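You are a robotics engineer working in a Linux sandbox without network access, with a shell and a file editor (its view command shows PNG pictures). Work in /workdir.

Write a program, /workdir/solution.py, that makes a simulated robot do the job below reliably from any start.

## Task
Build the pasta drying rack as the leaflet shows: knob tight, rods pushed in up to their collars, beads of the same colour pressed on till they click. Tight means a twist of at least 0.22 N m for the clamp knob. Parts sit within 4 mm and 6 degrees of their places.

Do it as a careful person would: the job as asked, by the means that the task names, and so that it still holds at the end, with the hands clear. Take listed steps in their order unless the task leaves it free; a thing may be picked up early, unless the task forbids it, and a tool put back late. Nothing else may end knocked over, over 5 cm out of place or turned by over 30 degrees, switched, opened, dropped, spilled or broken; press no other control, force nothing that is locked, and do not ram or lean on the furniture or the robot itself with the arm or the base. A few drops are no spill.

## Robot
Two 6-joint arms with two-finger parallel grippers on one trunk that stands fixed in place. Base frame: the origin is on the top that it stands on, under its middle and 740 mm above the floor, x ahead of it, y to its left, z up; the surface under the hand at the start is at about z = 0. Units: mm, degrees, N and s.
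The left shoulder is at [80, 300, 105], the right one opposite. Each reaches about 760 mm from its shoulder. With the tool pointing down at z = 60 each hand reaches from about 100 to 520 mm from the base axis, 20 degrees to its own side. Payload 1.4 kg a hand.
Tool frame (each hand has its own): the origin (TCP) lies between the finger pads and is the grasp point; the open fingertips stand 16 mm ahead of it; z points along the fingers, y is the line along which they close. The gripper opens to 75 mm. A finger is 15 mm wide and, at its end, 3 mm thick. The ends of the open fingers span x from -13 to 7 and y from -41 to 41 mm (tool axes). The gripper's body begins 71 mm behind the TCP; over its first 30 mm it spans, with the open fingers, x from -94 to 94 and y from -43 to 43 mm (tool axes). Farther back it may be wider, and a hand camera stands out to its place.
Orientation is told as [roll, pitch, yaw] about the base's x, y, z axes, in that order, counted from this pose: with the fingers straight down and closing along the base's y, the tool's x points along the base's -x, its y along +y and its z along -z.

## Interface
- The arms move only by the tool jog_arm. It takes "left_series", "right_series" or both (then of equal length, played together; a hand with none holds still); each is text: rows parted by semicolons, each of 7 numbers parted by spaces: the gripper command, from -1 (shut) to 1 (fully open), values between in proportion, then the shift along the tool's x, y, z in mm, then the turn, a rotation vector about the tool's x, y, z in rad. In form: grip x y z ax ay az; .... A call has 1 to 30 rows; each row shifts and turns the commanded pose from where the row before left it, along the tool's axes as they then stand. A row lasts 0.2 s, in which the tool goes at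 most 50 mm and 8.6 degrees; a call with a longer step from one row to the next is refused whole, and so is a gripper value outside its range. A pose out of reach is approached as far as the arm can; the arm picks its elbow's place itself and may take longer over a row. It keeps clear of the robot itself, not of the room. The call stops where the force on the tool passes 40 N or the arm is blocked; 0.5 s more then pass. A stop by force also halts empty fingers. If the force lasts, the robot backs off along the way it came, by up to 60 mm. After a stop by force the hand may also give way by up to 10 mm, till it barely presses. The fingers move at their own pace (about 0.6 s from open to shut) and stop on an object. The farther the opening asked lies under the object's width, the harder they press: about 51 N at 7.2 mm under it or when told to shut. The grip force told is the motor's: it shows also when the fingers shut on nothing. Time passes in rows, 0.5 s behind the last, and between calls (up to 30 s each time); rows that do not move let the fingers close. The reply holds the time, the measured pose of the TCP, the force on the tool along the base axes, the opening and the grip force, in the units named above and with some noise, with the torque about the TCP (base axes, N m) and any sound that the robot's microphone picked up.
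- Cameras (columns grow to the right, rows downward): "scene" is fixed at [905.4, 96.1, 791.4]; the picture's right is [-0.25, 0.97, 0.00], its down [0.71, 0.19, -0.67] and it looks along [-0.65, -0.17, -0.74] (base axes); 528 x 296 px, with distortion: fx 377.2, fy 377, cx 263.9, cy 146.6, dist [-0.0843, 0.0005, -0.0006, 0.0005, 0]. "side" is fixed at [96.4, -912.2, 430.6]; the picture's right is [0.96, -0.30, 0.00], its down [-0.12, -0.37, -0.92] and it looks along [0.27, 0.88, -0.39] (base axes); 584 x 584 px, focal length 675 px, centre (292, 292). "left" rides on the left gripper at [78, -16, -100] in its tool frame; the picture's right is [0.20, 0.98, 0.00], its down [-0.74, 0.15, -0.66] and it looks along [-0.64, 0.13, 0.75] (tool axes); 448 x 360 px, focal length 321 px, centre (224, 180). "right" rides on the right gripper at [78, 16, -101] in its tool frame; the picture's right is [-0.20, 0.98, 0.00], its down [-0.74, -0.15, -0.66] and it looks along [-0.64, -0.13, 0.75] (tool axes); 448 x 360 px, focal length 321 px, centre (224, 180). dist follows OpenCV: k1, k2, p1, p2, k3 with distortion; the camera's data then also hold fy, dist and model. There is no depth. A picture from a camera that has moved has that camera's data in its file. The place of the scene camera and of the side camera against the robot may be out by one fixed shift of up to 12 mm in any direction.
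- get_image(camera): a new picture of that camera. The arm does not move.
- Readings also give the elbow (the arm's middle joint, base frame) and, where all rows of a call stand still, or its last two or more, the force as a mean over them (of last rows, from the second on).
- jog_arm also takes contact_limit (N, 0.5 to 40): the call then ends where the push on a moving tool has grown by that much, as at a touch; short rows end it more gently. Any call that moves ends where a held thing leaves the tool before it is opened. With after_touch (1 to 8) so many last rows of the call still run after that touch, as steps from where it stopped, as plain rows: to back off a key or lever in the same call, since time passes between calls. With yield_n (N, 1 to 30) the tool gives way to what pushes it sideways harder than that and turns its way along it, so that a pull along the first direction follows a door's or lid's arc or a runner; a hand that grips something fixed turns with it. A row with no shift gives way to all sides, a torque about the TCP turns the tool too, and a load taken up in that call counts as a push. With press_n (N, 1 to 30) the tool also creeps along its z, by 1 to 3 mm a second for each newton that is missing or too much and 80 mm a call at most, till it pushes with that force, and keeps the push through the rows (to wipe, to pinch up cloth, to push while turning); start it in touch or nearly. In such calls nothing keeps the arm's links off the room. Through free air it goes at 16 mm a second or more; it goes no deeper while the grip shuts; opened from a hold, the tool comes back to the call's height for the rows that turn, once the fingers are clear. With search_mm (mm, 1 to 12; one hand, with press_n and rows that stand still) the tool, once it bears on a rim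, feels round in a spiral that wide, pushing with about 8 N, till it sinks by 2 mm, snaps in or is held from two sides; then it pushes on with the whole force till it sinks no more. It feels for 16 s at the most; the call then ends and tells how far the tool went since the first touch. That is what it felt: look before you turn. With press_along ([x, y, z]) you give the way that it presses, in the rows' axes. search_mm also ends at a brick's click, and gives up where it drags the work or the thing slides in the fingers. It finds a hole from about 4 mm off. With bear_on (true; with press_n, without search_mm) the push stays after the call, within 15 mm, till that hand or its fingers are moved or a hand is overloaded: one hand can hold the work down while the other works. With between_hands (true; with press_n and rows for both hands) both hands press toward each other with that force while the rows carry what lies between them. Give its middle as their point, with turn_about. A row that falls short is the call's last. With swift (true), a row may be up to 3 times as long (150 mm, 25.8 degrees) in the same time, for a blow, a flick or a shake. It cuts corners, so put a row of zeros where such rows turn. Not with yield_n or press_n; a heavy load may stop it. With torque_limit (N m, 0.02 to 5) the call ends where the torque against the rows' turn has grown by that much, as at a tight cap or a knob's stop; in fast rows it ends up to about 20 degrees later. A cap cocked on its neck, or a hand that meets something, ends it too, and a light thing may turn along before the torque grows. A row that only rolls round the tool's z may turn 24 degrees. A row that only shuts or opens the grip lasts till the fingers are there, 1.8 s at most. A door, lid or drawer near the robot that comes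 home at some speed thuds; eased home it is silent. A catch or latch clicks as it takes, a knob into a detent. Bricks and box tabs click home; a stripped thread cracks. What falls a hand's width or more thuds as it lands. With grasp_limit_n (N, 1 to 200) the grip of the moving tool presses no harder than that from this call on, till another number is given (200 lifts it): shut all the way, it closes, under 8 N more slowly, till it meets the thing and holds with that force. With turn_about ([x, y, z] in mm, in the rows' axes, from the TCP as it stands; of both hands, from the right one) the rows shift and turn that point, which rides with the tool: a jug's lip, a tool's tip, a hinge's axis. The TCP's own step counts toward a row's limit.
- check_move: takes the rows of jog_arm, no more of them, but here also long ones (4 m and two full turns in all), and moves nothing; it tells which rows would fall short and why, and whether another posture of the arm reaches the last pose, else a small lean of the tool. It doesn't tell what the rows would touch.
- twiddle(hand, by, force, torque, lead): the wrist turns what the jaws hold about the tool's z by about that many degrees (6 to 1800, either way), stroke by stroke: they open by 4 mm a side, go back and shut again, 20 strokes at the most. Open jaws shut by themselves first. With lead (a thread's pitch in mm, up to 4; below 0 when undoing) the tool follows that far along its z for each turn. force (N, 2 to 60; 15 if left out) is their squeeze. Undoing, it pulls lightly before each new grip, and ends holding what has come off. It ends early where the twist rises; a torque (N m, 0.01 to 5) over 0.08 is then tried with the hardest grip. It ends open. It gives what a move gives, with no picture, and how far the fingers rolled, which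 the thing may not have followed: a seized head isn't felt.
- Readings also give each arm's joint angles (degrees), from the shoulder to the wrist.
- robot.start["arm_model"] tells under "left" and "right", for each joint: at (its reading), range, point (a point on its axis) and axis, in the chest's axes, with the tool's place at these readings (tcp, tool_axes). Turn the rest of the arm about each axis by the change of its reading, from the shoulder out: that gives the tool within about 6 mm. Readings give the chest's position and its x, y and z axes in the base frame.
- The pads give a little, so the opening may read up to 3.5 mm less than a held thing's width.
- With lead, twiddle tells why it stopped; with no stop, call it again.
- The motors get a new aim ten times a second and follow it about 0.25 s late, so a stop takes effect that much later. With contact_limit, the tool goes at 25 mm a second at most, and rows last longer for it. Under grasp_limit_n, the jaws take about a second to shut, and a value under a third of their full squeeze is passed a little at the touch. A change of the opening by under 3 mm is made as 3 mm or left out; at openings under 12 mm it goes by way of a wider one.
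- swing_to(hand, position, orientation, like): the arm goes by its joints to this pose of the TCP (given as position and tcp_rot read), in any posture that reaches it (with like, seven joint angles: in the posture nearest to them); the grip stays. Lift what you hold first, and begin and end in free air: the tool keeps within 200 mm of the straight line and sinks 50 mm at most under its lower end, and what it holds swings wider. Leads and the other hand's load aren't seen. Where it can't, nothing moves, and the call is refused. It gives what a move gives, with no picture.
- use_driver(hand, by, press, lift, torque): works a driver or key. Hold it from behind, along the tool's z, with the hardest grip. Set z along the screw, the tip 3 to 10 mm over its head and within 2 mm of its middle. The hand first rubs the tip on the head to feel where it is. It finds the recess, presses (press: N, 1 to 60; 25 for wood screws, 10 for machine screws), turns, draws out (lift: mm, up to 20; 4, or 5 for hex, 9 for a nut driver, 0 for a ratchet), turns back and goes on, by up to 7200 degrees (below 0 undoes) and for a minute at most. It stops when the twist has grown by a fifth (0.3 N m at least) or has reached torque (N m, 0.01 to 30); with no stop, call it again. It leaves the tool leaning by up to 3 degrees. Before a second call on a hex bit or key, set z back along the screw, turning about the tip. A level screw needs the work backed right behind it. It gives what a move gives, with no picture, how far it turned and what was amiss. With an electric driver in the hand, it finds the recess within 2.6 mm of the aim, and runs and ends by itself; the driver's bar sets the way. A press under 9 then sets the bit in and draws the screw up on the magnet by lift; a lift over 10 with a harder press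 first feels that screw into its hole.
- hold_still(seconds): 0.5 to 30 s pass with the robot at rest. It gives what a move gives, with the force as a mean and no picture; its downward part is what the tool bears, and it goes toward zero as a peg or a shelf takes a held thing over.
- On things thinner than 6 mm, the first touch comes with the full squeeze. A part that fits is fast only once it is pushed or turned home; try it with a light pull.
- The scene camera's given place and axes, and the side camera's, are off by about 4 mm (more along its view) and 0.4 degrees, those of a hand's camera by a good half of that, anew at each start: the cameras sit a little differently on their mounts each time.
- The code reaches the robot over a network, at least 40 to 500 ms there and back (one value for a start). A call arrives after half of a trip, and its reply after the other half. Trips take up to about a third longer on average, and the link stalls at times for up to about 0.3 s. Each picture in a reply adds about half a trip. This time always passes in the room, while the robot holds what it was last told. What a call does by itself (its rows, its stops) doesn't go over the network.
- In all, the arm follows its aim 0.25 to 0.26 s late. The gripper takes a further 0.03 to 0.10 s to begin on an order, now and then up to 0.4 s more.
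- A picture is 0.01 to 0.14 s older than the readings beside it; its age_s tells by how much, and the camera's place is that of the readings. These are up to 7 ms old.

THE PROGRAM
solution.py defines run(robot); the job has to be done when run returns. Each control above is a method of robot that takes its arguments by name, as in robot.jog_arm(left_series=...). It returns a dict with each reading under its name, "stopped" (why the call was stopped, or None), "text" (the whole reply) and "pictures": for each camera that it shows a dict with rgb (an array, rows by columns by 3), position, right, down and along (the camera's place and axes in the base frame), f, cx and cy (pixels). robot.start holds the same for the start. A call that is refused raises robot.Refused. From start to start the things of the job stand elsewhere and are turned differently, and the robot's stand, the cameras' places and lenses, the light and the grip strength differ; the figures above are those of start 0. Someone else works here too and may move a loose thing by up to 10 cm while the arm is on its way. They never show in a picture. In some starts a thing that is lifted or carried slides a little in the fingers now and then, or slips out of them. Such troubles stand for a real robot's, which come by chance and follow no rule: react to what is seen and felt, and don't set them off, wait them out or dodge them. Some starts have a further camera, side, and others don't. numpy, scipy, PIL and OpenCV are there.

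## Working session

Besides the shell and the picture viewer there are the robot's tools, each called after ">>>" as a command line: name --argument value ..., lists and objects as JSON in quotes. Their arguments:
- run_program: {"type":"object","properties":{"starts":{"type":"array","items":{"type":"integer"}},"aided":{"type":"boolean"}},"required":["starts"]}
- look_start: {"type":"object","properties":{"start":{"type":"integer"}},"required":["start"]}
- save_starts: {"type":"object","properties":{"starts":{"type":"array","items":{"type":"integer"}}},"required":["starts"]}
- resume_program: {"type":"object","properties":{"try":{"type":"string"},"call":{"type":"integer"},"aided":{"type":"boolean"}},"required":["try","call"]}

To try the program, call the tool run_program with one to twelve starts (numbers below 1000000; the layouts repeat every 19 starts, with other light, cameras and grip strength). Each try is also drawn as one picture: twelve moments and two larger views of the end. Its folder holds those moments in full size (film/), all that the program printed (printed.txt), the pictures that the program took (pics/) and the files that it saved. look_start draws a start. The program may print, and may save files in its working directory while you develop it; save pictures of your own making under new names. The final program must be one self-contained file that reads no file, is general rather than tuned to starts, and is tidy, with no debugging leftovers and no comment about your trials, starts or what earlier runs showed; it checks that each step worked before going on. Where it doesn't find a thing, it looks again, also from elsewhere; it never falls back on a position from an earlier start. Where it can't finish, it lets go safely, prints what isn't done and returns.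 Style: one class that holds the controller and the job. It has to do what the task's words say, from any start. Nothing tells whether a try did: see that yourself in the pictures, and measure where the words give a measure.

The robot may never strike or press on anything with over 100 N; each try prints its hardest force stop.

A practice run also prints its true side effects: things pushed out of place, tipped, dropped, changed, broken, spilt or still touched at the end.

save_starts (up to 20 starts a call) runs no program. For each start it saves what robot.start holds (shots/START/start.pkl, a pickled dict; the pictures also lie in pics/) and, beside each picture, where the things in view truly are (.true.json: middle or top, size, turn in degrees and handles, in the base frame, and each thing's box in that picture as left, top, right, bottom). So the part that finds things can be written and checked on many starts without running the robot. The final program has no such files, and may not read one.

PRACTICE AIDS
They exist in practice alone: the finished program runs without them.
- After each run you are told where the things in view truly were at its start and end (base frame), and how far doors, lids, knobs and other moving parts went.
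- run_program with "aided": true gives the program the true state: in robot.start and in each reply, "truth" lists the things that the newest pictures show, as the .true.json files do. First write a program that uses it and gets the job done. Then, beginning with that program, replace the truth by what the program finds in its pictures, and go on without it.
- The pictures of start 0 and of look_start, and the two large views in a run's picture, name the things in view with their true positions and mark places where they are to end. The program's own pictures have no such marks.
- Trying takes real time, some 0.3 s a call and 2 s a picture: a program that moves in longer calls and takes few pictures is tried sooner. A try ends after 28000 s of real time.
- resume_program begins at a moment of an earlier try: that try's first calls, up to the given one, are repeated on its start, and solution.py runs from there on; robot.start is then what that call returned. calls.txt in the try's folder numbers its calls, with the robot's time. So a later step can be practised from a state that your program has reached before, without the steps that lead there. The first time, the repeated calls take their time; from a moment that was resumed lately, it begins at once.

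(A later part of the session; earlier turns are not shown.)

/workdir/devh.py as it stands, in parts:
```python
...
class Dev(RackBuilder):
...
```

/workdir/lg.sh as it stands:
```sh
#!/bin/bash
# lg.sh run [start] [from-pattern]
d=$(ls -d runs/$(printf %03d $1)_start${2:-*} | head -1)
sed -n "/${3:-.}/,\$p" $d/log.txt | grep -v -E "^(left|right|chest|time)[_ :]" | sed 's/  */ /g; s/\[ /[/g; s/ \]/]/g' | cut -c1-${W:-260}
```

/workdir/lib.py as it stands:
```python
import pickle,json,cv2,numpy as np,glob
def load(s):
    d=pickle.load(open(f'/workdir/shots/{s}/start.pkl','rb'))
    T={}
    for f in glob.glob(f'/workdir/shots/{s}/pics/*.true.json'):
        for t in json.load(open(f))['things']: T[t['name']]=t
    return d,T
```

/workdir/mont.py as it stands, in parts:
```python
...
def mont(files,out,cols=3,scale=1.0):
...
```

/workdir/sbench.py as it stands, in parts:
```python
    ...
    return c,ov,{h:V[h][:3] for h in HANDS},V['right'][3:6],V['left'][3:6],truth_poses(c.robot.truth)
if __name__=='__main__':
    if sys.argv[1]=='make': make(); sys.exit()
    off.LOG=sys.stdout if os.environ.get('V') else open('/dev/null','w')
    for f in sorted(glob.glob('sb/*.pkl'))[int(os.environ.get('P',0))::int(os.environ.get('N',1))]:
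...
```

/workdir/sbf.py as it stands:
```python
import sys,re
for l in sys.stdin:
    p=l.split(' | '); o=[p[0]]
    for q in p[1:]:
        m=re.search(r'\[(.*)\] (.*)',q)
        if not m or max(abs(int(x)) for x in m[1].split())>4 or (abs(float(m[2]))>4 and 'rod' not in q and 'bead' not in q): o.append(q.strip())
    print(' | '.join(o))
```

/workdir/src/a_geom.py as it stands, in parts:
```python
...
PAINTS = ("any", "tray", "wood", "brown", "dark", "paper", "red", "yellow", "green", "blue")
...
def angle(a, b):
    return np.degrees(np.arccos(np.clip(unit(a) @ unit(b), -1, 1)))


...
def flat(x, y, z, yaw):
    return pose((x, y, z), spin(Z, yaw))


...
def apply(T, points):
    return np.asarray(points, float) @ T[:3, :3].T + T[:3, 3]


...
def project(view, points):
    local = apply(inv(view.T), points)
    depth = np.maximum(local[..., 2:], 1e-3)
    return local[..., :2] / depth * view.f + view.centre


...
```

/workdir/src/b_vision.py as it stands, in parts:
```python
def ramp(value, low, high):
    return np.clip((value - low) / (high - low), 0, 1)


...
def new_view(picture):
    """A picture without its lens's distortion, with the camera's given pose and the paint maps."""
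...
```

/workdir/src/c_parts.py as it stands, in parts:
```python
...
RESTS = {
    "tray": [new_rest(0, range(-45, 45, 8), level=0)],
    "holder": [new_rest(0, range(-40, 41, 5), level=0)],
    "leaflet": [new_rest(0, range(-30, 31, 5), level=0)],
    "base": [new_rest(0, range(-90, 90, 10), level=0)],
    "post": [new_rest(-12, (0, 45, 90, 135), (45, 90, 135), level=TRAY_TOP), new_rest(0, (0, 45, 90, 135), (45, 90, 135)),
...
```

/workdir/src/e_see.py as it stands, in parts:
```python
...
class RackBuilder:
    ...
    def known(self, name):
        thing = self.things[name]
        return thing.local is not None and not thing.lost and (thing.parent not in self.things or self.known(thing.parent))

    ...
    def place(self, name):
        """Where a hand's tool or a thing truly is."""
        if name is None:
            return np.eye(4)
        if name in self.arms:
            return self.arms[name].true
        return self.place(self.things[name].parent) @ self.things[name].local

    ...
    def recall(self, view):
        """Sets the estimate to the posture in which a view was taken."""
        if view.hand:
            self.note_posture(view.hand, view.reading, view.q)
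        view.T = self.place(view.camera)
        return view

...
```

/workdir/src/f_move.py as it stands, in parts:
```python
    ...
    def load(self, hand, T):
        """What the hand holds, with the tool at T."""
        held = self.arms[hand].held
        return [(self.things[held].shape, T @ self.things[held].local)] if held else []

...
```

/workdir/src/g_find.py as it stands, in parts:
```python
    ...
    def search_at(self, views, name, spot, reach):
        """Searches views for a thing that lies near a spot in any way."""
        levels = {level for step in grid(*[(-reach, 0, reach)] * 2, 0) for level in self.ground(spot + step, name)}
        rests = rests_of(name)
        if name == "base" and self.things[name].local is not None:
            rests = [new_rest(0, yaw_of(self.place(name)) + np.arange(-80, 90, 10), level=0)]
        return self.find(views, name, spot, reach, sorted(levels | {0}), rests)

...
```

```bash
cd /workdir && for s in 103 108 102; do echo "--- $s"; W=170 ./lg.sh 37 $s | grep -B7 -A16 'not where it was' | grep -v -E '^#[0-9]+ t[0-9]+ [lr] |TRUTH' | cut -c1-170; done
```

```text
--- 103
=== CHECKPOINT start_knob 145
=== STEP start_knob t270 cpu101 02:45:04
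#149 t278 PIC left
 knob False m0.48 n87 d[0.7 1.2 -0.8] [-0. -0.1 0.] -> [484.7 166.8 16.] y-0.0 t0.0
!!! FAIL the knob is not where it was
=== RECOVER
#152 t281 PIC left
 knob True m0.69 n76 d[0. -0. -0.2] [0. 0. 0.] -> [484.4 167.4 16.] y0.0 t0.0
 find knob True 8.0s [(0.66, [485, 167, 16], 0, 0), (0.66, [485, 167, 16], 0, 0), (0.66, [485, 167, 16], 0, 0), (0.66, [485, 167, 16], 0, 0)]
#154 t291 PIC left
 knob True m0.69 n76 d[0.8 1. -0.3] [0. 0. -0.] -> [483. 166.4 16.] y0.0 t0.0
 knob True m0.60 n83 d[0.7 0.5 -0.5] [0. 0.1 0.] -> [483.1 166.5 16.] y-0.0 t0.0
 find knob True 1.8s [(0.63, [483, 166, 16], 0, 0), (0.63, [483, 166, 16], 0, 0), (0.63, [483, 166, 16], 0, 0), (0.63, [483, 166, 16], 0, 0)]
#157 t296 PIC left
--- 108
=== CHECKPOINT start_knob 113
=== STEP start_knob t250 cpu92 02:42:30
#117 t258 PIC left
 knob False m0.07 n89 d[-0.1 -0.2 -0.1] [0. -0. -0.] -> [421.4 158.8 15.9] y0.0 t0.0
!!! FAIL the knob is not where it was
=== RECOVER
#120 t263 PIC left
 knob True m0.64 n74 d[-1.2 0.4 -0.6] [-0. 0. 0.] -> [373.9 129.4 16.] y0.0 t0.0
 find knob True 10.9s [(0.6, [375, 129, 16], 0, 0), (0.6, [374, 129, 16], 0, 0), (0.6, [374, 129, 16], 0, 0), (0.6, [374, 129, 16], 0, 0)]
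#122 t274 PIC left
 knob True m0.66 n85 d[0.6 0.6 0.1] [0. -0. 0.] -> [372.6 128. 16.] y-0.0 t0.0
 knob True m0.64 n74 d[-0. 0.4 -0.8] [0. 0. 0.] -> [372.4 128.3 16.] y-0.0 t0.0
 find knob True 6.0s [(0.65, [373, 128, 16], 0, 0), (0.65, [373, 128, 16], 0, 0), (0.65, [373, 128, 16], 0, 0), (0.65, [373, 128, 16], 0, 0)]
#125 t281 PIC left
--- 102
=== CHECKPOINT fit_disc 86
=== STEP fit_disc t170 cpu80 02:42:37
#90 t179 PIC left
 disc False m0.08 n91 d[-0.9 -0.2 -1.2] [-0. 0.1 0.] -> [402.9 329.3 15.9] y0.0 t0.0
!!! FAIL the disc is not where it was
=== RECOVER
#93 t184 PIC left
 disc True m0.66 n73 d[-3.9 2.2 -0.] [-0. -0.1 0.] -> [407. 257.4 16.] y0.0 t0.0
 find disc True 4.2s [(0.62, [411, 255, 16], 0, 0), (0.62, [407, 258, 16], 0, 0), (0.62, [407, 258, 16], 0, 0), (0.62, [407, 257, 16], 0, 0)]
#95 t189 PIC left
 disc True m0.75 n93 d[-1.2 1.3 -0.1] [0.1 0.1 -0.] -> [407.8 256.7 16.] y-0.0 t0.0
 disc True m0.68 n71 d[-1. 0.1 -0.3] [0. -0. -0.] -> [407.3 256.6 16.] y-0.0 t0.0
 find disc True 2.8s [(0.71, [409, 255, 16], 0, 0), (0.71, [409, 255, 16], 0, 0), (0.71, [408, 257, 16], 0, 0), (0.71, [408, 257, 16], 0, 0)]
#98 t196 PIC left
```

```bash
cd /workdir && W=170 ./lg.sh 37 109 | grep -E 'FAIL|STEP|LAY|LAID|find' | sed -n '17,70p' | cut -c1-170
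```

```text
 find post True 21.3s [(0.82, [465, 234, 4], 180, 0), (0.82, [465, 234, 4], 0, 0), (0.82, [460, 228, 4], 173, 0), (0.82, [460, 228, 4], 173, 0)]
=== STEP fit_post t59 cpu71 02:37:21
=== STEP fit_beam t127 cpu78 02:39:19
=== STEP fit_disc t172 cpu85 02:41:00
!!! FAIL the disc is not where it was
 find disc True 6.2s [(0.83, [498, 173, 13], 90, 45), (0.83, [495, 173, 13], 85, 45), (0.83, [495, 173, 13], 85, 45), (0.83, [495, 173, 13], 85, 45)]
 find disc True 4.2s [(0.9, [497, 172, 13], 90, 45), (0.9, [497, 172, 13], 90, 45), (0.89, [494, 173, 13], 85, 45), (0.89, [494, 173, 13], 85, 45)]
 LAY ANEW disc
 LAID disc [214.2 195.2 0.2] y-0.0 t0.0 cpu 5
=== STEP start_knob t263 cpu107 02:43:13
=== STEP tighten_knob t297 cpu110 02:43:52
=== STEP fit_blue rod t578 cpu115 02:49:38
 LAY ANEW blue rod
 LAID blue rod [349.4 -230.5 8.6] y-88.9 t1.3 cpu 5
=== STEP fit_green rod t666 cpu132 02:51:45
 LAY ANEW green rod
!!! FAIL there is no way to lay the green rod down
 LAY ANEW green rod
!!! FAIL there is no way to lay the green rod down
 LAY ANEW green rod
 LAID green rod [209.7 -83.5 8.6] y-0.2 t1.3 cpu 30
=== STEP fit_yellow rod t852 cpu249 02:58:27
=== STEP fit_red rod t919 cpu257 03:00:40
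 LAY ANEW red rod
 LAID red rod [207.1 -224.5 8.7] y-0.0 t1.3 cpu 16
=== STEP fit_bead_blue bead t1020 cpu287 03:03:26
=== STEP fit_bead_green bead t1096 cpu307 03:06:28
=== STEP fit_bead_yellow bead t1164 cpu318 03:09:11
!!! FAIL the yellow bead is not where it was
 find yellow bead True 1.8s [(0.81, [342, 163, 26], 0, 0), (0.81, [340, 161, 26], 0, 0), (0.8, [342, 163, 26], 180, 0), (0.8, [342, 163, 26], 171, 0)]
 find yellow bead True 1.7s [(0.7, [344, 165, 26], 150, 0), (0.7, [344, 161, 26], 180, 0), (0.7, [344, 161, 26], 150, 0), (0.7, [342, 163, 26], 0, 0)]
=== STEP fit_bead_red bead t1268 cpu336 03:13:12
=== STEP check_blue rod t1352 cpu347 03:16:13
=== STEP check_green rod t1359 cpu348 03:16:20
=== STEP check_yellow rod t1363 cpu349 03:16:24
=== STEP check_red rod t1365 cpu349 03:16:26
=== STEP park_left t1367 cpu350 03:16:30
=== STEP park_right t1367 cpu350 03:16:30
```

```bash
cd /workdir && cat kb0.txt kb1.txt | sort | python3 sbf.py; echo; echo OLD; cat sb0.txt sb1.txt | sort | python3 sbf.py
```

```text
030_start5 53s base [0 0 0] 0
031_start20 45s base [1 1 0] -0
031_start29 49s base [0 0 0] -1
031_start38 51s base [ 0 -1  0] -0
031_start47 43s base [-1  1  0] -0 | knob MISSING
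033_start24 41s base [0 1 0] 0
033_start28 54s base [-1  0  0] -0 | knob [-202   46    0] -0
033_start33 43s base [-3  2  0] 0 | disc [-16   3   0] -0
033_start41 47s base [0 1 0] -1
035_start21 43s base [ 0 -1  0] 1
035_start25 41s base [ 2 -2  0] 0 | leaflet [ 6 -3  0] 1
035_start26 44s base [ 0 -1  0] -0
035_start30 49s base [-1 -2  0] 0
035_start35 36s base [-1  1  0] -0
035_start39 47s base [3 1 0] 0 | leaflet [5 2 0] -0
035_start57 37s base [-1 -1  0] -0 | leaflet [ 2 -5  0] 0
035_start60 49s base [0 1 0] -1
036_start76 37s base [ 1 -1  0] 0 | leaflet [ 4 -9  0] 0
036_start78 44s base [-3 -2  0] 0
036_start79 35s base [0 1 0] -0
036_start83 51s base [0 0 0] -0
036_start84 46s base [-2 -1  0] -0 | tray [-5  0  0] -0
036_start85 36s base [-1  0  0] -0 | knob MISSING
036_start90 49s base [0 0 0] 1 | disc [-12   0   0] -0
036_start92 57s base [0 3 0] -0
037_start100 53s notruth 

037_start101 43s notruth 

037_start102 41s notruth 

037_start103 47s notruth 

037_start104 57s notruth knob

037_start105 39s notruth 

037_start106 53s notruth 

037_start107 40s notruth 

037_start108 51s notruth 

037_start109 49s notruth 

037_start110 48s notruth 

037_start111 55s notruth 


OLD
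030_start5  56s base [0 0 0] 0
031_start20  51s base [1 1 0] -0
031_start29  56s base [0 0 0] -1
031_start38  57s base [ 0 -1  0] -0
031_start47  54s base [-1  1  0] -0 | knob MISSING
033_start24  52s base [0 1 0] 0
033_start28  54s base [-1  0  0] -0 | knob MISSING
033_start33  51s base [-3  2  0] 0 | disc [-16   3   0] -0
033_start41  55s base [0 1 0] -1
035_start21  57s base [ 0 -1  0] 1
035_start25  59s base [ 3 -2  0] 0 | leaflet [ 6 -3  0] 1
035_start26  55s base [ 0 -1  0] -0
035_start30  62s base [-1 -2  0] 0
035_start35  58s base [-1  1  0] -0
035_start39  60s base [3 1 0] 0 | leaflet [5 2 0] -0
035_start57  57s base [-1 -1  0] -0 | leaflet [ 2 -5  0] 0
035_start60  53s base [0 1 0] -1
036_start76  53s base [ 1 -1  0] 0 | leaflet [ 4 -9  0] 0
036_start78  56s base [-3 -2  0] 0
036_start79  47s base [0 1 0] -0
036_start83  55s base [0 0 0] 0
036_start84  58s base [-2 -1  0] -0 | tray [-6  0  0] -0
036_start85  53s base [-1  0  0] -0 | knob MISSING
036_start90  58s base [0 0 0] 1 | disc [-12   0   0] -0
036_start92  57s base [0 3 0] -0
```

```bash
cd /workdir && cat > t56.py <<'E'
from sbench import *
import off
from multiprocessing import Pool
off.LOG=open('/dev/null','w')
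def darks(rgb):
    smooth=cv2.GaussianBlur(rgb.astype(np.float32),(0,0),.8); level=np.log(smooth+6); warm,gold=level[...,0]-level[...,1],level[...,1]-level[...,2]; bright=smooth.max(2)
    old=ramp(bright,150,90)*ramp(warm,-.04,.04)*ramp(warm,.34,.24)*ramp(gold,.62,.48)
    new=np.maximum(ramp(bright,64,44)*ramp(warm,.5,.4),ramp(bright,155,105)*ramp(warm,-.05,.03)*ramp(warm+gold+.005*bright,1.16,1.04))
    rel=lambda s:bright/cv2.GaussianBlur(bright+1,(0,0),s)
    return dict(old=old,new=new,rel8=new*ramp(rel(8),1.15,.9),rel15=new*ramp(rel(15),1.05,.8),only=ramp(rel(12),1.0,.75)*ramp(warm,-.08,0)*ramp(warm,.5,.4))
def job(f):
    d,parts,afar,T=pickle.load(open(f,'rb')); c=Dev.__new__(Dev); c.__dict__.update(d); c.marks={}; c.robot=SimpleNamespace(n=0,t=0)
    P=T['knob'] if 'knob' in T else c.place('knob') if c.known('knob') else flat(540,235,0,0)@RESTS['knob'][2].T
    mid=apply(P,(0,0,15)); out={}
    for i,v in enumerate(parts[:2]):
        w=new_view(dict(rgb=v.rgb,cx=1,cy=1,f=1,right=X,down=Y,along=Z,position=X)); v.paints,v.coarse,v.smooth=w.paints,w.coarse,w.smooth
        for k,m in darks(v.rgb).items():
            v.paints[...,PAINTS.index('dark')]=m; c.things['knob'].lost=True; s=pickle.dumps((c.spread,c.arms,{n:(t.local,t.parent) for n,t in c.things.items()}))
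            old=c.track; c.track=lambda *a,**k:True
            c.search_at([v],'knob',c.place('tray')[:3,3],150); del c.track; c.things['knob'].lost=True
            good=lambda e:np.linalg.norm(np.array(e[1])-P[:3,3])<9 and abs(e[3]-angle(P[:3,2],Z))<10
            out.setdefault(k,[]).append((max([e[0] for e in c.worths if good(e)],default=0),max([e[0] for e in c.worths if not good(e)],default=0)))
    print(f[3:-4],' '.join(k+' '+','.join('%.2f/%.2f'%x for x in v) for k,v in out.items()),flush=True)
    return out
if __name__=='__main__':
    with Pool(2) as p: R=p.map(job,sorted(glob.glob('kb/*.pkl'))[::2],1)
    for k in R[0]:
        A=np.array(sum((r[k] for r in R),[])); print(k,'right',((A[:,0]>=.45)&(A[:,0]>A[:,1])).sum(),'wrong',((A[:,1]>=.45)&(A[:,1]>=A[:,0])).sum(),'of',len(A),'means',A.mean(0))
E
python3 t56.py > t56.txt 2>&1; cat t56.txt
```

```text
Still running in the background as job /tmp/bash_jobs.1000/306232176ba9 (pid 13134).
```

```bash
cd /workdir && python3 - <<'E'
import pickle,glob
from collections import Counter
C=Counter()
for f in glob.glob('/workdir/runs/037_start10[69]/log.pkl'):
    L=pickle.load(open(f,'rb'))
    for n,k,kw,r in L['calls']:
        if r.get('stopped'): C[r['stopped']]+=1
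print(C)
E
awk 'length>120 {print FILENAME": "FNR": "length}' src/*.py; pip list 2>/dev/null | grep -i -E "flake|lint|vulture|ruff|black"
```

```text
Counter({'stopped in row 5 (left hand): the arm was blocked; the commanded pose is now the measured one': 2, 'stopped in row 5 (right hand): the torque grew by the amount asked; the commanded pose is now the measured one': 1, 'stopped in row 4 (left hand): the arm was blocked; the commanded pose is now the measured one': 1, 'stopped in row 6 (right hand): the torque grew by the amount asked; the commanded pose is now the measured one': 1})
src/a_geom.py: 154: 121
src/a_geom.py: 224: 121
src/b_vision.py: 138: 123
src/b_vision.py: 141: 125
src/c_parts.py: 154: 122
src/c_parts.py: 155: 127
src/c_parts.py: 225: 129
src/c_parts.py: 232: 125
src/c_parts.py: 237: 125
src/e_see.py: 58: 125
src/e_see.py: 59: 121
src/e_see.py: 63: 123
src/e_see.py: 257: 124
src/e_see.py: 267: 121
src/e_see.py: 268: 127
src/e_see.py: 270: 125
src/e_see.py: 273: 127
src/e_see.py: 278: 123
src/e_see.py: 288: 121
src/f_move.py: 103: 124
src/f_move.py: 106: 124
src/f_move.py: 262: 122
src/g_find.py: 104: 124
src/g_find.py: 110: 122
src/g_find.py: 112: 125
src/g_find.py: 117: 125
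src/h_hands.py: 48: 128
src/h_hands.py: 84: 121
src/h_hands.py: 106: 121
src/i_fit.py: 13: 122
src/i_fit.py: 27: 127
src/i_fit.py: 59: 123
src/i_fit.py: 132: 125
src/i_fit.py: 223: 128
src/j_job.py: 5: 133
src/j_job.py: 14: 124
src/j_job.py: 79: 123
src/j_job.py: 112: 130
src/j_job.py: 170: 129
```

```bash
cd /workdir && for d in runs/03[1-7]_*; do n=$(grep -c '=== END' $d/log.txt); echo "$(basename $d) steps=$n $(grep -h 'FAIL' $d/log.txt | sed 's/!!! FAIL //' | sort | uniq -c | sed 's/  */ /g' | tr '\n' ';') thud=$(grep -c thud $d/log.txt)"; done | cut -c1-250; cat t56.txt
```

```text
031_start20 steps=8  4 the knob is not where it was; 2 the post is not where it was; 2 there is no way to the knob; thud=0
031_start29 steps=16  2 the blue rod is stuck in its hole; 1 the green bead is not where it was; 1 the knob is not where it was; 1 the post is not where it was; 2 the yellow bead found no way in; thud=0
031_start38 steps=8  1 the post is not where it was; 6 there is no way to the knob; thud=0
031_start47 steps=5  5 the beam does not show in the fingers; 1 the post is not where it was; thud=0
032_start3 steps=0  thud=0
033_start24 steps=20  3 the beam found no way in; 1 the beam is not where it was; 2 the green rod is not where it was; thud=0
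033_start28 steps=20  1 the knob is not where it was; thud=0
033_start33 steps=20  2 the beam found no way in; 1 the disc is not where it was; 2 the knob is not where it was; thud=0
033_start41 steps=15  2 the beam found no way in; 1 the blue bead did not click; 4 the green bead found no way in; 1 the green bead is not where it was; 1 the green rod is not where it was; 1 the jaws missed the green bead; 1 there is no way to the g
034_start41 steps=0  thud=0
035_start21 steps=9  8 the knob is not where it was; 1 the post is not where it was; thud=0
035_start25 steps=9  8 the knob is not where it was; 1 the post is not where it was; thud=0
035_start26 steps=9  8 the knob is not where it was; 5 the post is not where it was; 1 there is no way to lay the knob down; thud=0
035_start30 steps=9  8 the knob is not where it was; 2 the post is not where it was; thud=0
035_start35 steps=6  1 no hand can take the beam; 1 the beam is not where it was; 1 the post is nowhere to be seen; 6 there is no room to turn the beam round; thud=0
035_start39 steps=20  5 the knob is not where it was; 2 the post is not where it was; thud=0
035_start57 steps=9  8 the knob is not where it was; 4 the post is not where it was; 1 there is no way to lay the knob down; thud=1
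035_start60 steps=8  1 the knob does not show in the fingers; 2 the knob is not where it was; 4 the post is not where it was; 1 there is no way to lay the knob down; thud=0
036_start76 steps=20  1 the beam is not where it was; 1 the post is not where it was; thud=0
036_start78 steps=20  thud=0
036_start79 steps=20  2 no hand can move the green bead; 2 no hand can move the red bead; thud=0
036_start83 steps=20  1 the beam is not where it was; 2 the knob is not where it was; thud=0
036_start84 steps=20  2 the red bead is not where it was; 2 the yellow bead is not where it was; thud=0
036_start85 steps=20  2 the knob is not where it was; 1 the post is not where it was; 1 the yellow bead is not where it was; thud=0
036_start90 steps=20  1 the blue rod is not where it was; 1 the disc is not where it was; 1 the post is not where it was; 1 the yellow bead is not where it was; thud=0
036_start92 steps=20  1 the beam slipped out of the fingers; 6 the yellow bead did not click; 1 the yellow bead is not where it was; thud=1
037_start100 steps=20  thud=0
037_start101 steps=20  thud=0
037_start102 steps=20  1 the disc is not where it was; thud=0
037_start103 steps=20  1 the knob is not where it was; thud=0
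037_start104 steps=20  1 the knob is not where it was; 4 the knob is nowhere to be seen; thud=0
037_start105 steps=20  thud=0
037_start106 steps=20  1 the green bead did not click; thud=0
037_start107 steps=20  thud=0
037_start108 steps=20  1 the knob is not where it was; thud=0
037_start109 steps=20  1 the disc is not where it was; 1 the yellow bead is not where it was; 2 there is no way to lay the green rod down; thud=0
037_start110 steps=20  1 the yellow bead did not click; thud=0
037_start111 steps=20  1 the red bead does not show in the fingers; thud=0
031_start29 old 0.69/0.60,0.70/0.58 new 0.80/0.68,0.79/0.62 rel8 0.80/0.69,0.80/0.62 rel15 0.80/0.68,0.79/0.62 only 0.72/0.64,0.00/0.49
030_start5 old 0.66/0.61,0.59/0.56 new 0.78/0.70,0.70/0.64 rel8 0.78/0.70,0.71/0.65 rel15 0.78/0.70,0.70/0.65 only 0.71/0.65,0.00/0.60
033_start28 old 0.00/0.34,0.00/0.43 new 0.00/0.45,0.00/0.45 rel8 0.00/0.45,0.00/0.45 rel15 0.00/0.49,0.00/0.45 only 0.00/0.48,0.00/0.56
031_start47 old 0.00/0.33,0.00/0.48 new 0.00/0.41,0.00/0.27 rel8 0.00/0.41,0.00/0.36 rel15 0.00/0.41,0.00/0.29 only 0.00/0.42,0.00/0.30
033_start41 old 0.65/0.56,0.56/0.47 new 0.79/0.67,0.64/0.59 rel8 0.79/0.67,0.64/0.59 rel15 0.79/0.67,0.64/0.58 only 0.75/0.65,0.63/0.53
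035_start25 old 0.67/0.60,0.66/0.60 new 0.79/0.72,0.78/0.68 rel8 0.79/0.72,0.78/0.68 rel15 0.79/0.72,0.77/0.67 only 0.75/0.67,0.73/0.63
035_start30 old 0.70/0.62,0.70/0.59 new 0.80/0.71,0.80/0.67 rel8 0.80/0.71,0.80/0.68 rel15 0.80/0.71,0.79/0.66 only 0.74/0.67,0.71/0.59
035_start39 old 0.00/0.38,0.00/0.41 new 0.81/0.68,0.00/0.35 rel8 0.83/0.70,0.00/0.40 rel15 0.82/0.69,0.00/0.40 only 0.72/0.66,0.00/0.37
035_start60 old 0.69/0.60,0.59/0.46 new 0.82/0.68,0.67/0.53 rel8 0.82/0.68,0.67/0.53 rel15 0.82/0.68,0.67/0.53 only 0.75/0.65,0.66/0.51
036_start78 old 0.68/0.65,0.68/0.61 new 0.81/0.73,0.79/0.68 rel8 0.81/0.73,0.79/0.68 rel15 0.81/0.73,0.78/0.67 only 0.76/0.70,0.70/0.64
036_start83 old 0.67/0.56,0.00/0.37 new 0.77/0.65,0.76/0.68 rel8 0.77/0.65,0.77/0.68 rel15 0.78/0.65,0.75/0.43 only 0.70/0.58,0.00/0.43
036_start85 old 0.00/0.32,0.00/0.45 new 0.00/0.35,0.00/0.33 rel8 0.00/0.35,0.00/0.27 rel15 0.00/0.35,0.00/0.37 only 0.00/0.34,0.00/0.44
037_start101 old 0.68/0.61,0.67/0.60 new 0.78/0.69,0.79/0.68 rel8 0.78/0.69,0.79/0.68 rel15 0.78/0.69,0.79/0.67 only 0.71/0.64,0.70/0.62
036_start92 old 0.61/0.56,0.62/0.54 new 0.72/0.60,0.72/0.66 rel8 0.72/0.60,0.72/0.66 rel15 0.72/0.60,0.72/0.66 only 0.65/0.61,0.65/0.41
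037_start103 old 0.00/0.38,0.00/0.44 new 0.63/0.61,0.00/0.35 rel8 0.00/0.44,0.00/0.36 rel15 0.00/0.49,0.00/0.36 only 0.00/0.45,0.00/0.46
037_start105 old 0.65/0.59,0.67/0.58 new 0.78/0.68,0.78/0.61 rel8 0.78/0.68,0.78/0.61 rel15 0.77/0.68,0.76/0.60 only 0.72/0.66,0.00/0.48
037_start109 old 0.71/0.63,0.61/0.48 new 0.83/0.72,0.75/0.66 rel8 0.83/0.72,0.75/0.48 rel15 0.81/0.70,0.73/0.49 only 0.00/0.63,0.00/0.48
037_start107 old 0.68/0.55,0.65/0.42 new 0.77/0.67,0.75/0.69 rel8 0.77/0.67,0.75/0.69 rel15 0.77/0.67,0.75/0.69 only 0.73/0.60,0.00/0.47
```

```bash
cd /workdir && tail -5 t56.txt; cat > t57.py <<'E'
from sbench import *
import off
off.LOG=open('/dev/null','w'); ims=[]
for f in ('kb/037_start103.pkl','kb/035_start39.pkl','kb/033_start28.pkl'):
    d,parts,afar,T=pickle.load(open(f,'rb')); c=Dev.__new__(Dev); c.__dict__.update(d); c.marks={}; c.robot=SimpleNamespace(n=0,t=0)
    P=c.place('knob')
    for v in parts:
        im=v.rgb[...,::-1].copy(); px=project(c.recall(v),apply(P,(0,0,15))); cv2.circle(im,tuple(px.astype(int).tolist()),25,(0,0,255),1); ims.append(im[::-1,::-1])
mont(ims,'v/a.png',3)
E
python3 t57.py
```

```text
036_start92 old 0.61/0.56,0.62/0.54 new 0.72/0.60,0.72/0.66 rel8 0.72/0.60,0.72/0.66 rel15 0.72/0.60,0.72/0.66 only 0.65/0.61,0.65/0.41
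037_start103 old 0.00/0.38,0.00/0.44 new 0.63/0.61,0.00/0.35 rel8 0.00/0.44,0.00/0.36 rel15 0.00/0.49,0.00/0.36 only 0.00/0.45,0.00/0.46
037_start105 old 0.65/0.59,0.67/0.58 new 0.78/0.68,0.78/0.61 rel8 0.78/0.68,0.78/0.61 rel15 0.77/0.68,0.76/0.60 only 0.72/0.66,0.00/0.48
037_start109 old 0.71/0.63,0.61/0.48 new 0.83/0.72,0.75/0.66 rel8 0.83/0.72,0.75/0.48 rel15 0.81/0.70,0.73/0.49 only 0.00/0.63,0.00/0.48
037_start107 old 0.68/0.55,0.65/0.42 new 0.77/0.67,0.75/0.69 rel8 0.77/0.67,0.75/0.69 rel15 0.77/0.67,0.75/0.69 only 0.73/0.60,0.00/0.47
```

View /workdir/v/a.png

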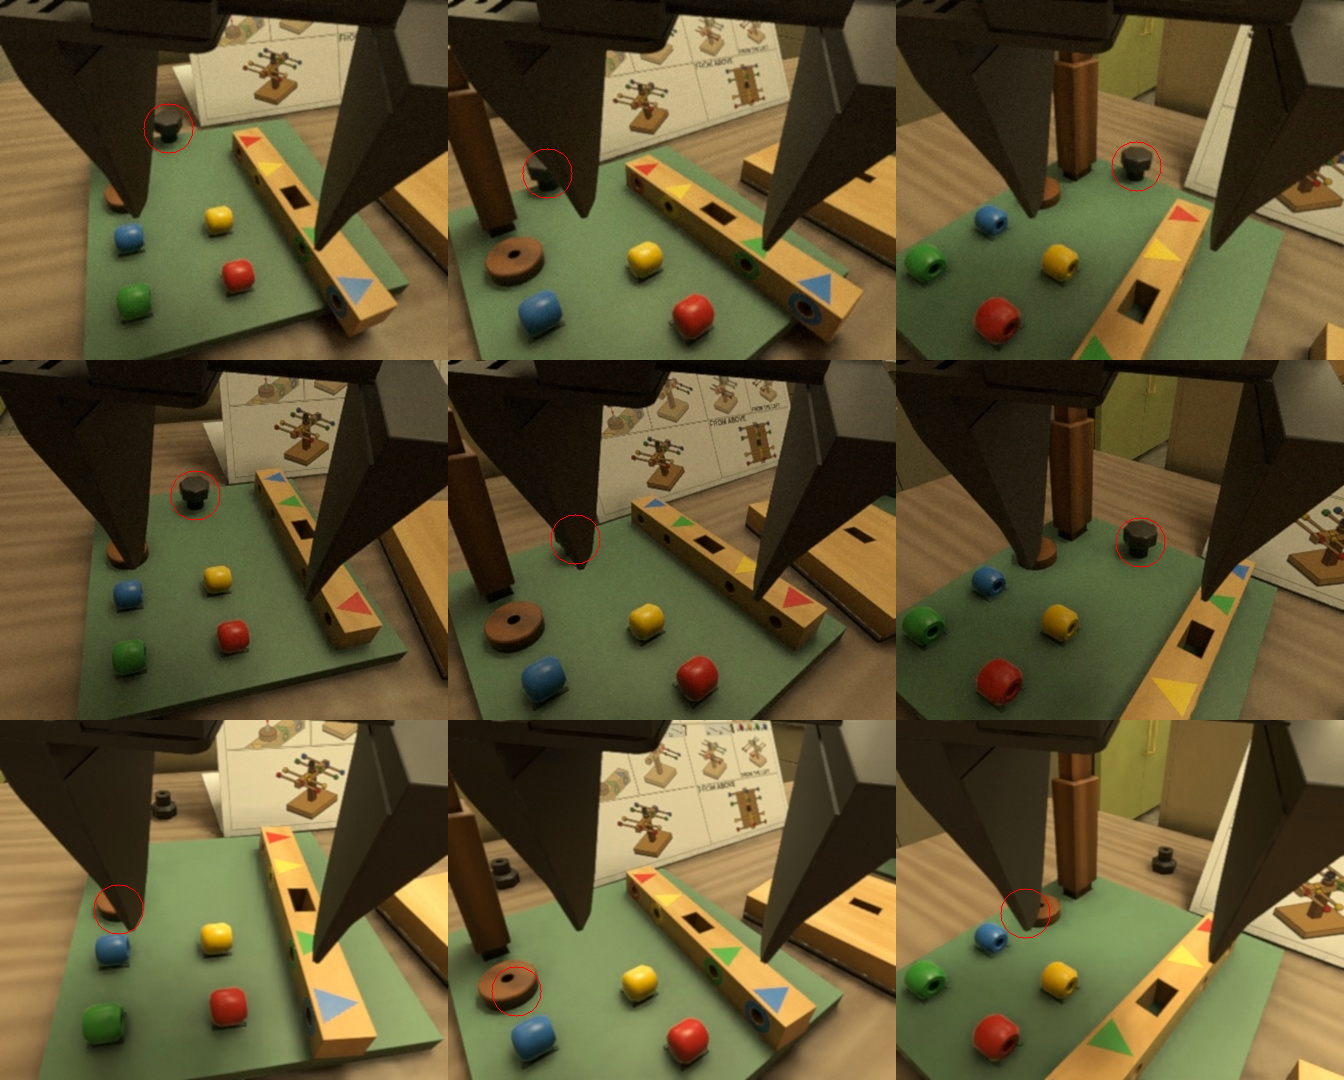

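```bash
cd /workdir && tail -5 t56.txt | cut -c1-150; grep -H -B3 -E 'slipped' runs/*/log.txt | grep -E 'slipped|#[0-9]+ t[0-9]+ [lr] ' | sed 's/  */ /g' | cut -c1-260 | tail -40; ls runs | wc -l
```

```text
old right 26 wrong 3 of 38 means [0.46 0.51]
new right 30 wrong 2 of 38 means [0.6 0.6]
rel8 right 29 wrong 2 of 38 means [0.59 0.6 ]
rel15 right 29 wrong 3 of 38 means [0.58 0.59]
only right 20 wrong 11 of 38 means [0.39 0.54]
runs/036_start92/log.txt-#101 t243 r 6r d[-4.6 1. 20.5] at[ 521.7 -364.5 41.1] dq[-0. -0.7 -0.6 -0.7 -0.4 -0. ] F[-0.3 -1.2 -2.2] M[-0.01, -0.03, 0.04] g29.6 
runs/036_start92/log.txt:!!! FAIL the beam slipped out of the fingers
80
```

```bash
cd /workdir && W=250 ./lg.sh 36 92 | grep -B14 -A40 'slipped' | grep -v -E '^ (base|tray|holder) ' | cut -c1-230; grep -l -E "thud|left the|slid" runs/*/log.txt runs/*/printed.txt 2>/dev/null
```

```text
 beam True m0.88 n223 d[-0.8 -0.7 -0.5] [-0. 0.1 -0.2] -> [524.6 -365.5 13.] y-0.2 t0.0
 LAID beam [524.6 -365.5 13.] y-0.2 t0.0 cpu 41
#94 t234 r 1r d[0.1 -0.2 -0.1] at[513.6 -364.2 59.3] dq[-0.2 -0.1 -1.1 0.5 0.1 -0.3] F[0.7 0.4 -0.7] M[0.02, 0.0, -0.01] g55.4 
#95 t236 r 7r d[-22.7 0.4 -4.8] at[490.8 -363.8 54.5] dq[-0.3 -0.3 0.1 -0.2 -0.4 0.] F[4.8 -0.7 0.2] M[0.0, 0.12, -0.07] g55.4 
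#96 t236 PIC right
 beam True m0.79 n159 d[-4.1 0.7 -0.6] [-0.1 0. 0.1] -> [524. -365.5 13.] y-0.1 t0.0
#97 t238 r 6r d[15.8 -1.1 -22.] at[509.3 -365.4 34.5] dq[0. 0.6 -0.4 -0.8 -0.4 0.3] F[-1.3 -0.3 -0.3] M[0.02, 0.05, 0.04] g55.4 
#98 t238 PIC right
 beam True m0.79 n124 d[-1.1 0.9 -0.4] [-0.1 -0.1 0.2] -> [523.8 -365.2 12.9] y-0.0 t0.0
#99 t240 r 5r d[15.1 0.4 -15.5] at[525. -365.3 19.8] dq[0. 0.2 0.1 -0.8 0. 0.2] F[-0.6 1.1 2.7] M[0.08, 0.08, 0.04] g55.4 
#100 t241 r 1r d[1.3 -0.2 0.9] at[526.3 -365.5 20.7] dq[0.1 0.3 -0.1 -0.2 0.1 0.2] F[-0.7 -0.4 1.8] M[0.0, 0.15, 0.03] g29.6 
#101 t243 r 6r d[-4.6 1. 20.5] at[521.7 -364.5 41.1] dq[-0. -0.7 -0.6 -0.7 -0.4 -0.] F[-0.3 -1.2 -2.2] M[-0.01, -0.03, 0.04] g29.6 
#102 t243 PIC right
 beam True m0.76 n54 d[-0.4 0.5 -1.1] [-0.4 0.1 0.2] -> [518.6 -364.1 32.4] y-0.2 t1.7
!!! FAIL the beam slipped out of the fingers
=== RECOVER
 TRUTH base [258 -76 15] y-91 t0 e[1 2 1] | post [258 -76 99] y-91 t0 e[1 2 -1] | beam [525 -364 13] y-92 t0 e[0 -1 114]
#104 t247 l 1r d[-0.2 1.7 0.] at[250.2 339.8 202.7] dq[0.4 -0.2 -0.5 0.8 -0.1 0.3] F[0.3 0.2 0.4] M[-0.02, -0.01, 0.0] g53.6 
#104 t247 r 1r d[0.3 -0. 0.1] at[526.4 -365.4 136.4] dq[-0.1 0. 0.2 -0.6 0. 0.1] F[-1.5 0.7 -1.1] M[0.02, 0.01, -0.02] g0.0 
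#105 t250 r 10r d[-128.3 31.5 23.9] at[398.1 -333.8 160.3] dq[0.3 0.4 -0.3 0. 0.4 0.6] F[-5.1 0.6 -3.7] M[0.04, -0.03, 0.0] g0.0 
#106 t250 PIC right
 beam True m0.80 n280 d[-0.7 3.9 0.6] [0. -0. 3.9] -> [524.7 -361.6 13.] y-2.1 t0.0
 find beam True 27.6s [(0.7, [525, -359, 18], 0, 0), (0.7, [519, -359, 18], 0, 0), (0.7, [519, -365, 18], -6, 0), (0.7, [519, -365, 18], -6, 0)]
#107 t274 r 7r d[21.9 -68.5 -18.2] at[420.4 -401.9 142.4] dq[0.1 0.1 0. -0.1 -0.1 0.2] F[3.3 -0.4 0.7] M[-0.02, 0.01, 0.03] g0.0 
#108 t274 PIC right
 beam True m0.84 n269 d[-0.2 -2.6 0.8] [-0.2 0.1 -2.3] -> [524.8 -364. 13.] y-2.3 t0.0
 beam True m0.80 n281 d[-0.7 2.1 -0.] [0. 0. 0.1] -> [524.5 -363. 13.] y-2.3 t0.0
 find beam True 3.8s [(0.76, [525, -362, 13], 0, 0), (0.76, [525, -362, 13], 0, 0), (0.76, [525, -364, 13], -2, 0), (0.76, [525, -364, 13], -2, 0)]
#109 t280 r 1r d[21.9 -67.6 -18.] at[420.3 -401.7 142.3] dq[0.1 0. 0.1 -0. -0.1 0.1] F[-1.4 0.4 0.4] M[0.0, -0.02, 0.01] g56.4 
#110 t282 r 8r d[69.8 37.8 -86.4] at[490.2 -363.9 55.9] dq[0.3 -0.1 0.1 -0.2 0.5 0.3] F[6. -0.3 1.3] M[0.01, 0.09, 0.04] g56.4 
#111 t282 PIC right
 beam True m0.80 n174 d[-0.7 -1.3 0.3] [-0.2 -0. 0.1] -> [524.2 -363.5 13.1] y-2.2 t0.0
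#112 t284 r 6r d[21.7 0.2 -23.] at[511.4 -362.9 33.3] dq[0.3 0.4 -0.4 -0.4 0.5 0.4] F[-0.9 0.4 -0.1] M[0.02, 0.04, 0.02] g56.4 
#113 t284 PIC right
 beam True m0.80 n115 d[0.4 -0.4 -0.3] [-0.1 -0. 0.] -> [524.4 -363.6 13.] y-2.2 t0.0
#114 t286 r 5r d[12.8 -0.7 -12.7] at[524.2 -363.1 20.9] dq[0.1 0.4 -0.1 -0.9 0.3 0.2] F[-0.8 -0.5 -0.1] M[0.02, 0.03, 0.02] g56.4 
#115 t287 r 1r d[1.2 -0.4 0.8] at[525.4 -363.5 21.8] dq[0.1 0.4 -0.1 -0.6 0.3 0.2] F[-1.6 1.1 0.] M[-0.02, -0.05, 0.02] g29.4 
#116 t289 r 6r d[-3. 1.2 17.9] at[522.4 -362.3 39.7] dq[0.1 -1. -0.7 -0.1 0.3 0.2] F[1.3 -0.6 -1.2] M[0.0, -0.04, -0.01] g29.4 
#117 t289 PIC right
 beam True m0.72 n61 d[1.3 0.6 -0.7] [-0. -0. 0.6] -> [522.4 -361.9 31.1] y-1.9 t1.5
#118 t297 r 29r d[-263.3 284.4 183.] at[259.2 -77.7 223.7] dq[0.7 0.4 -0.7 0.3 0.7 0.9] F[0.6 -0.6 -0.9] M[-0.01, -0.02, 0.03] g29.4 
#119 t301 l 14r d[-47.7 -286.6 -12.5] at[202.2 53.3 190.] dq[0.1 0.6 -1.1 0.4 -0.7 -0.4] F[0.6 -0.6 0.8] M[-0.02, 0.0, -0.01] g53.6 
#120 t301 PIC left
 post True m0.78 n203 d[-1.6 -1.4 2.] [-0.7 0.9 -0.8] -> [258.4 -74.5 8.1] y-1.4 t0.1
 beam True m0.75 n97 d[2.2 2.9 1.8] [0.4 0.4 0.6] -> [259.6 -75.6 214.6] y-0.7 t0.4
#121 t301 PIC right
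 beam True m0.82 n59 d[0.2 -0. -0.2] [0.3 -0.2 0.2] -> [259.4 -75.4 214.9] y-0.6 t0.4
#122 t305 r 7r d[-3.7 3.6 -29.2] at[255.2 -72.1 195.2] dq[0. -0.3 0.1 -0.8 0.8 0.4] F[0.2 0.5 0.1] M[-0.02, 0.04, 0.03] g29.4 
#123 t305 PIC left
 post True m0.79 n172 d[-0.7 -0.3 0.3] [-0.3 0.7 -0.3] -> [257.9 -74.7 8.] y-1.7 t0.2
 beam True m0.76 n128 d[0.3 0.3 1.2] [0.1 0.2 -0.2] -> [255.9 -71.7 186.4] y-1.3 t0.5
#124 t305 PIC right
 beam True m0.77 n59 d[-0.4 0.3 -0.3] [-0.1 0.1 -0.] -> [255.5 -71.9 186.8] y-1.4 t0.5
#125 t307 r 5r d[2.5 -0.8 -8.3] at[257.7 -73. 188.] dq[-0.2 -0.5 0.2 -0.7 0.6 -0.] F[1.3 1.5 -0.3] M[-0.01, 0.04, -0.02] g29.4 
#126 t308 r 2r d[0.7 -1.1 0.3] at[258.3 -74.1 188.3] dq[-0.1 -0.7 0.3 -0.8 0.3 0.] F[0.2 1.9 0.5] M[-0.01, 0.02, -0.01] g29.4 
runs/035_start57/log.txt
runs/036_start92/log.txt
```

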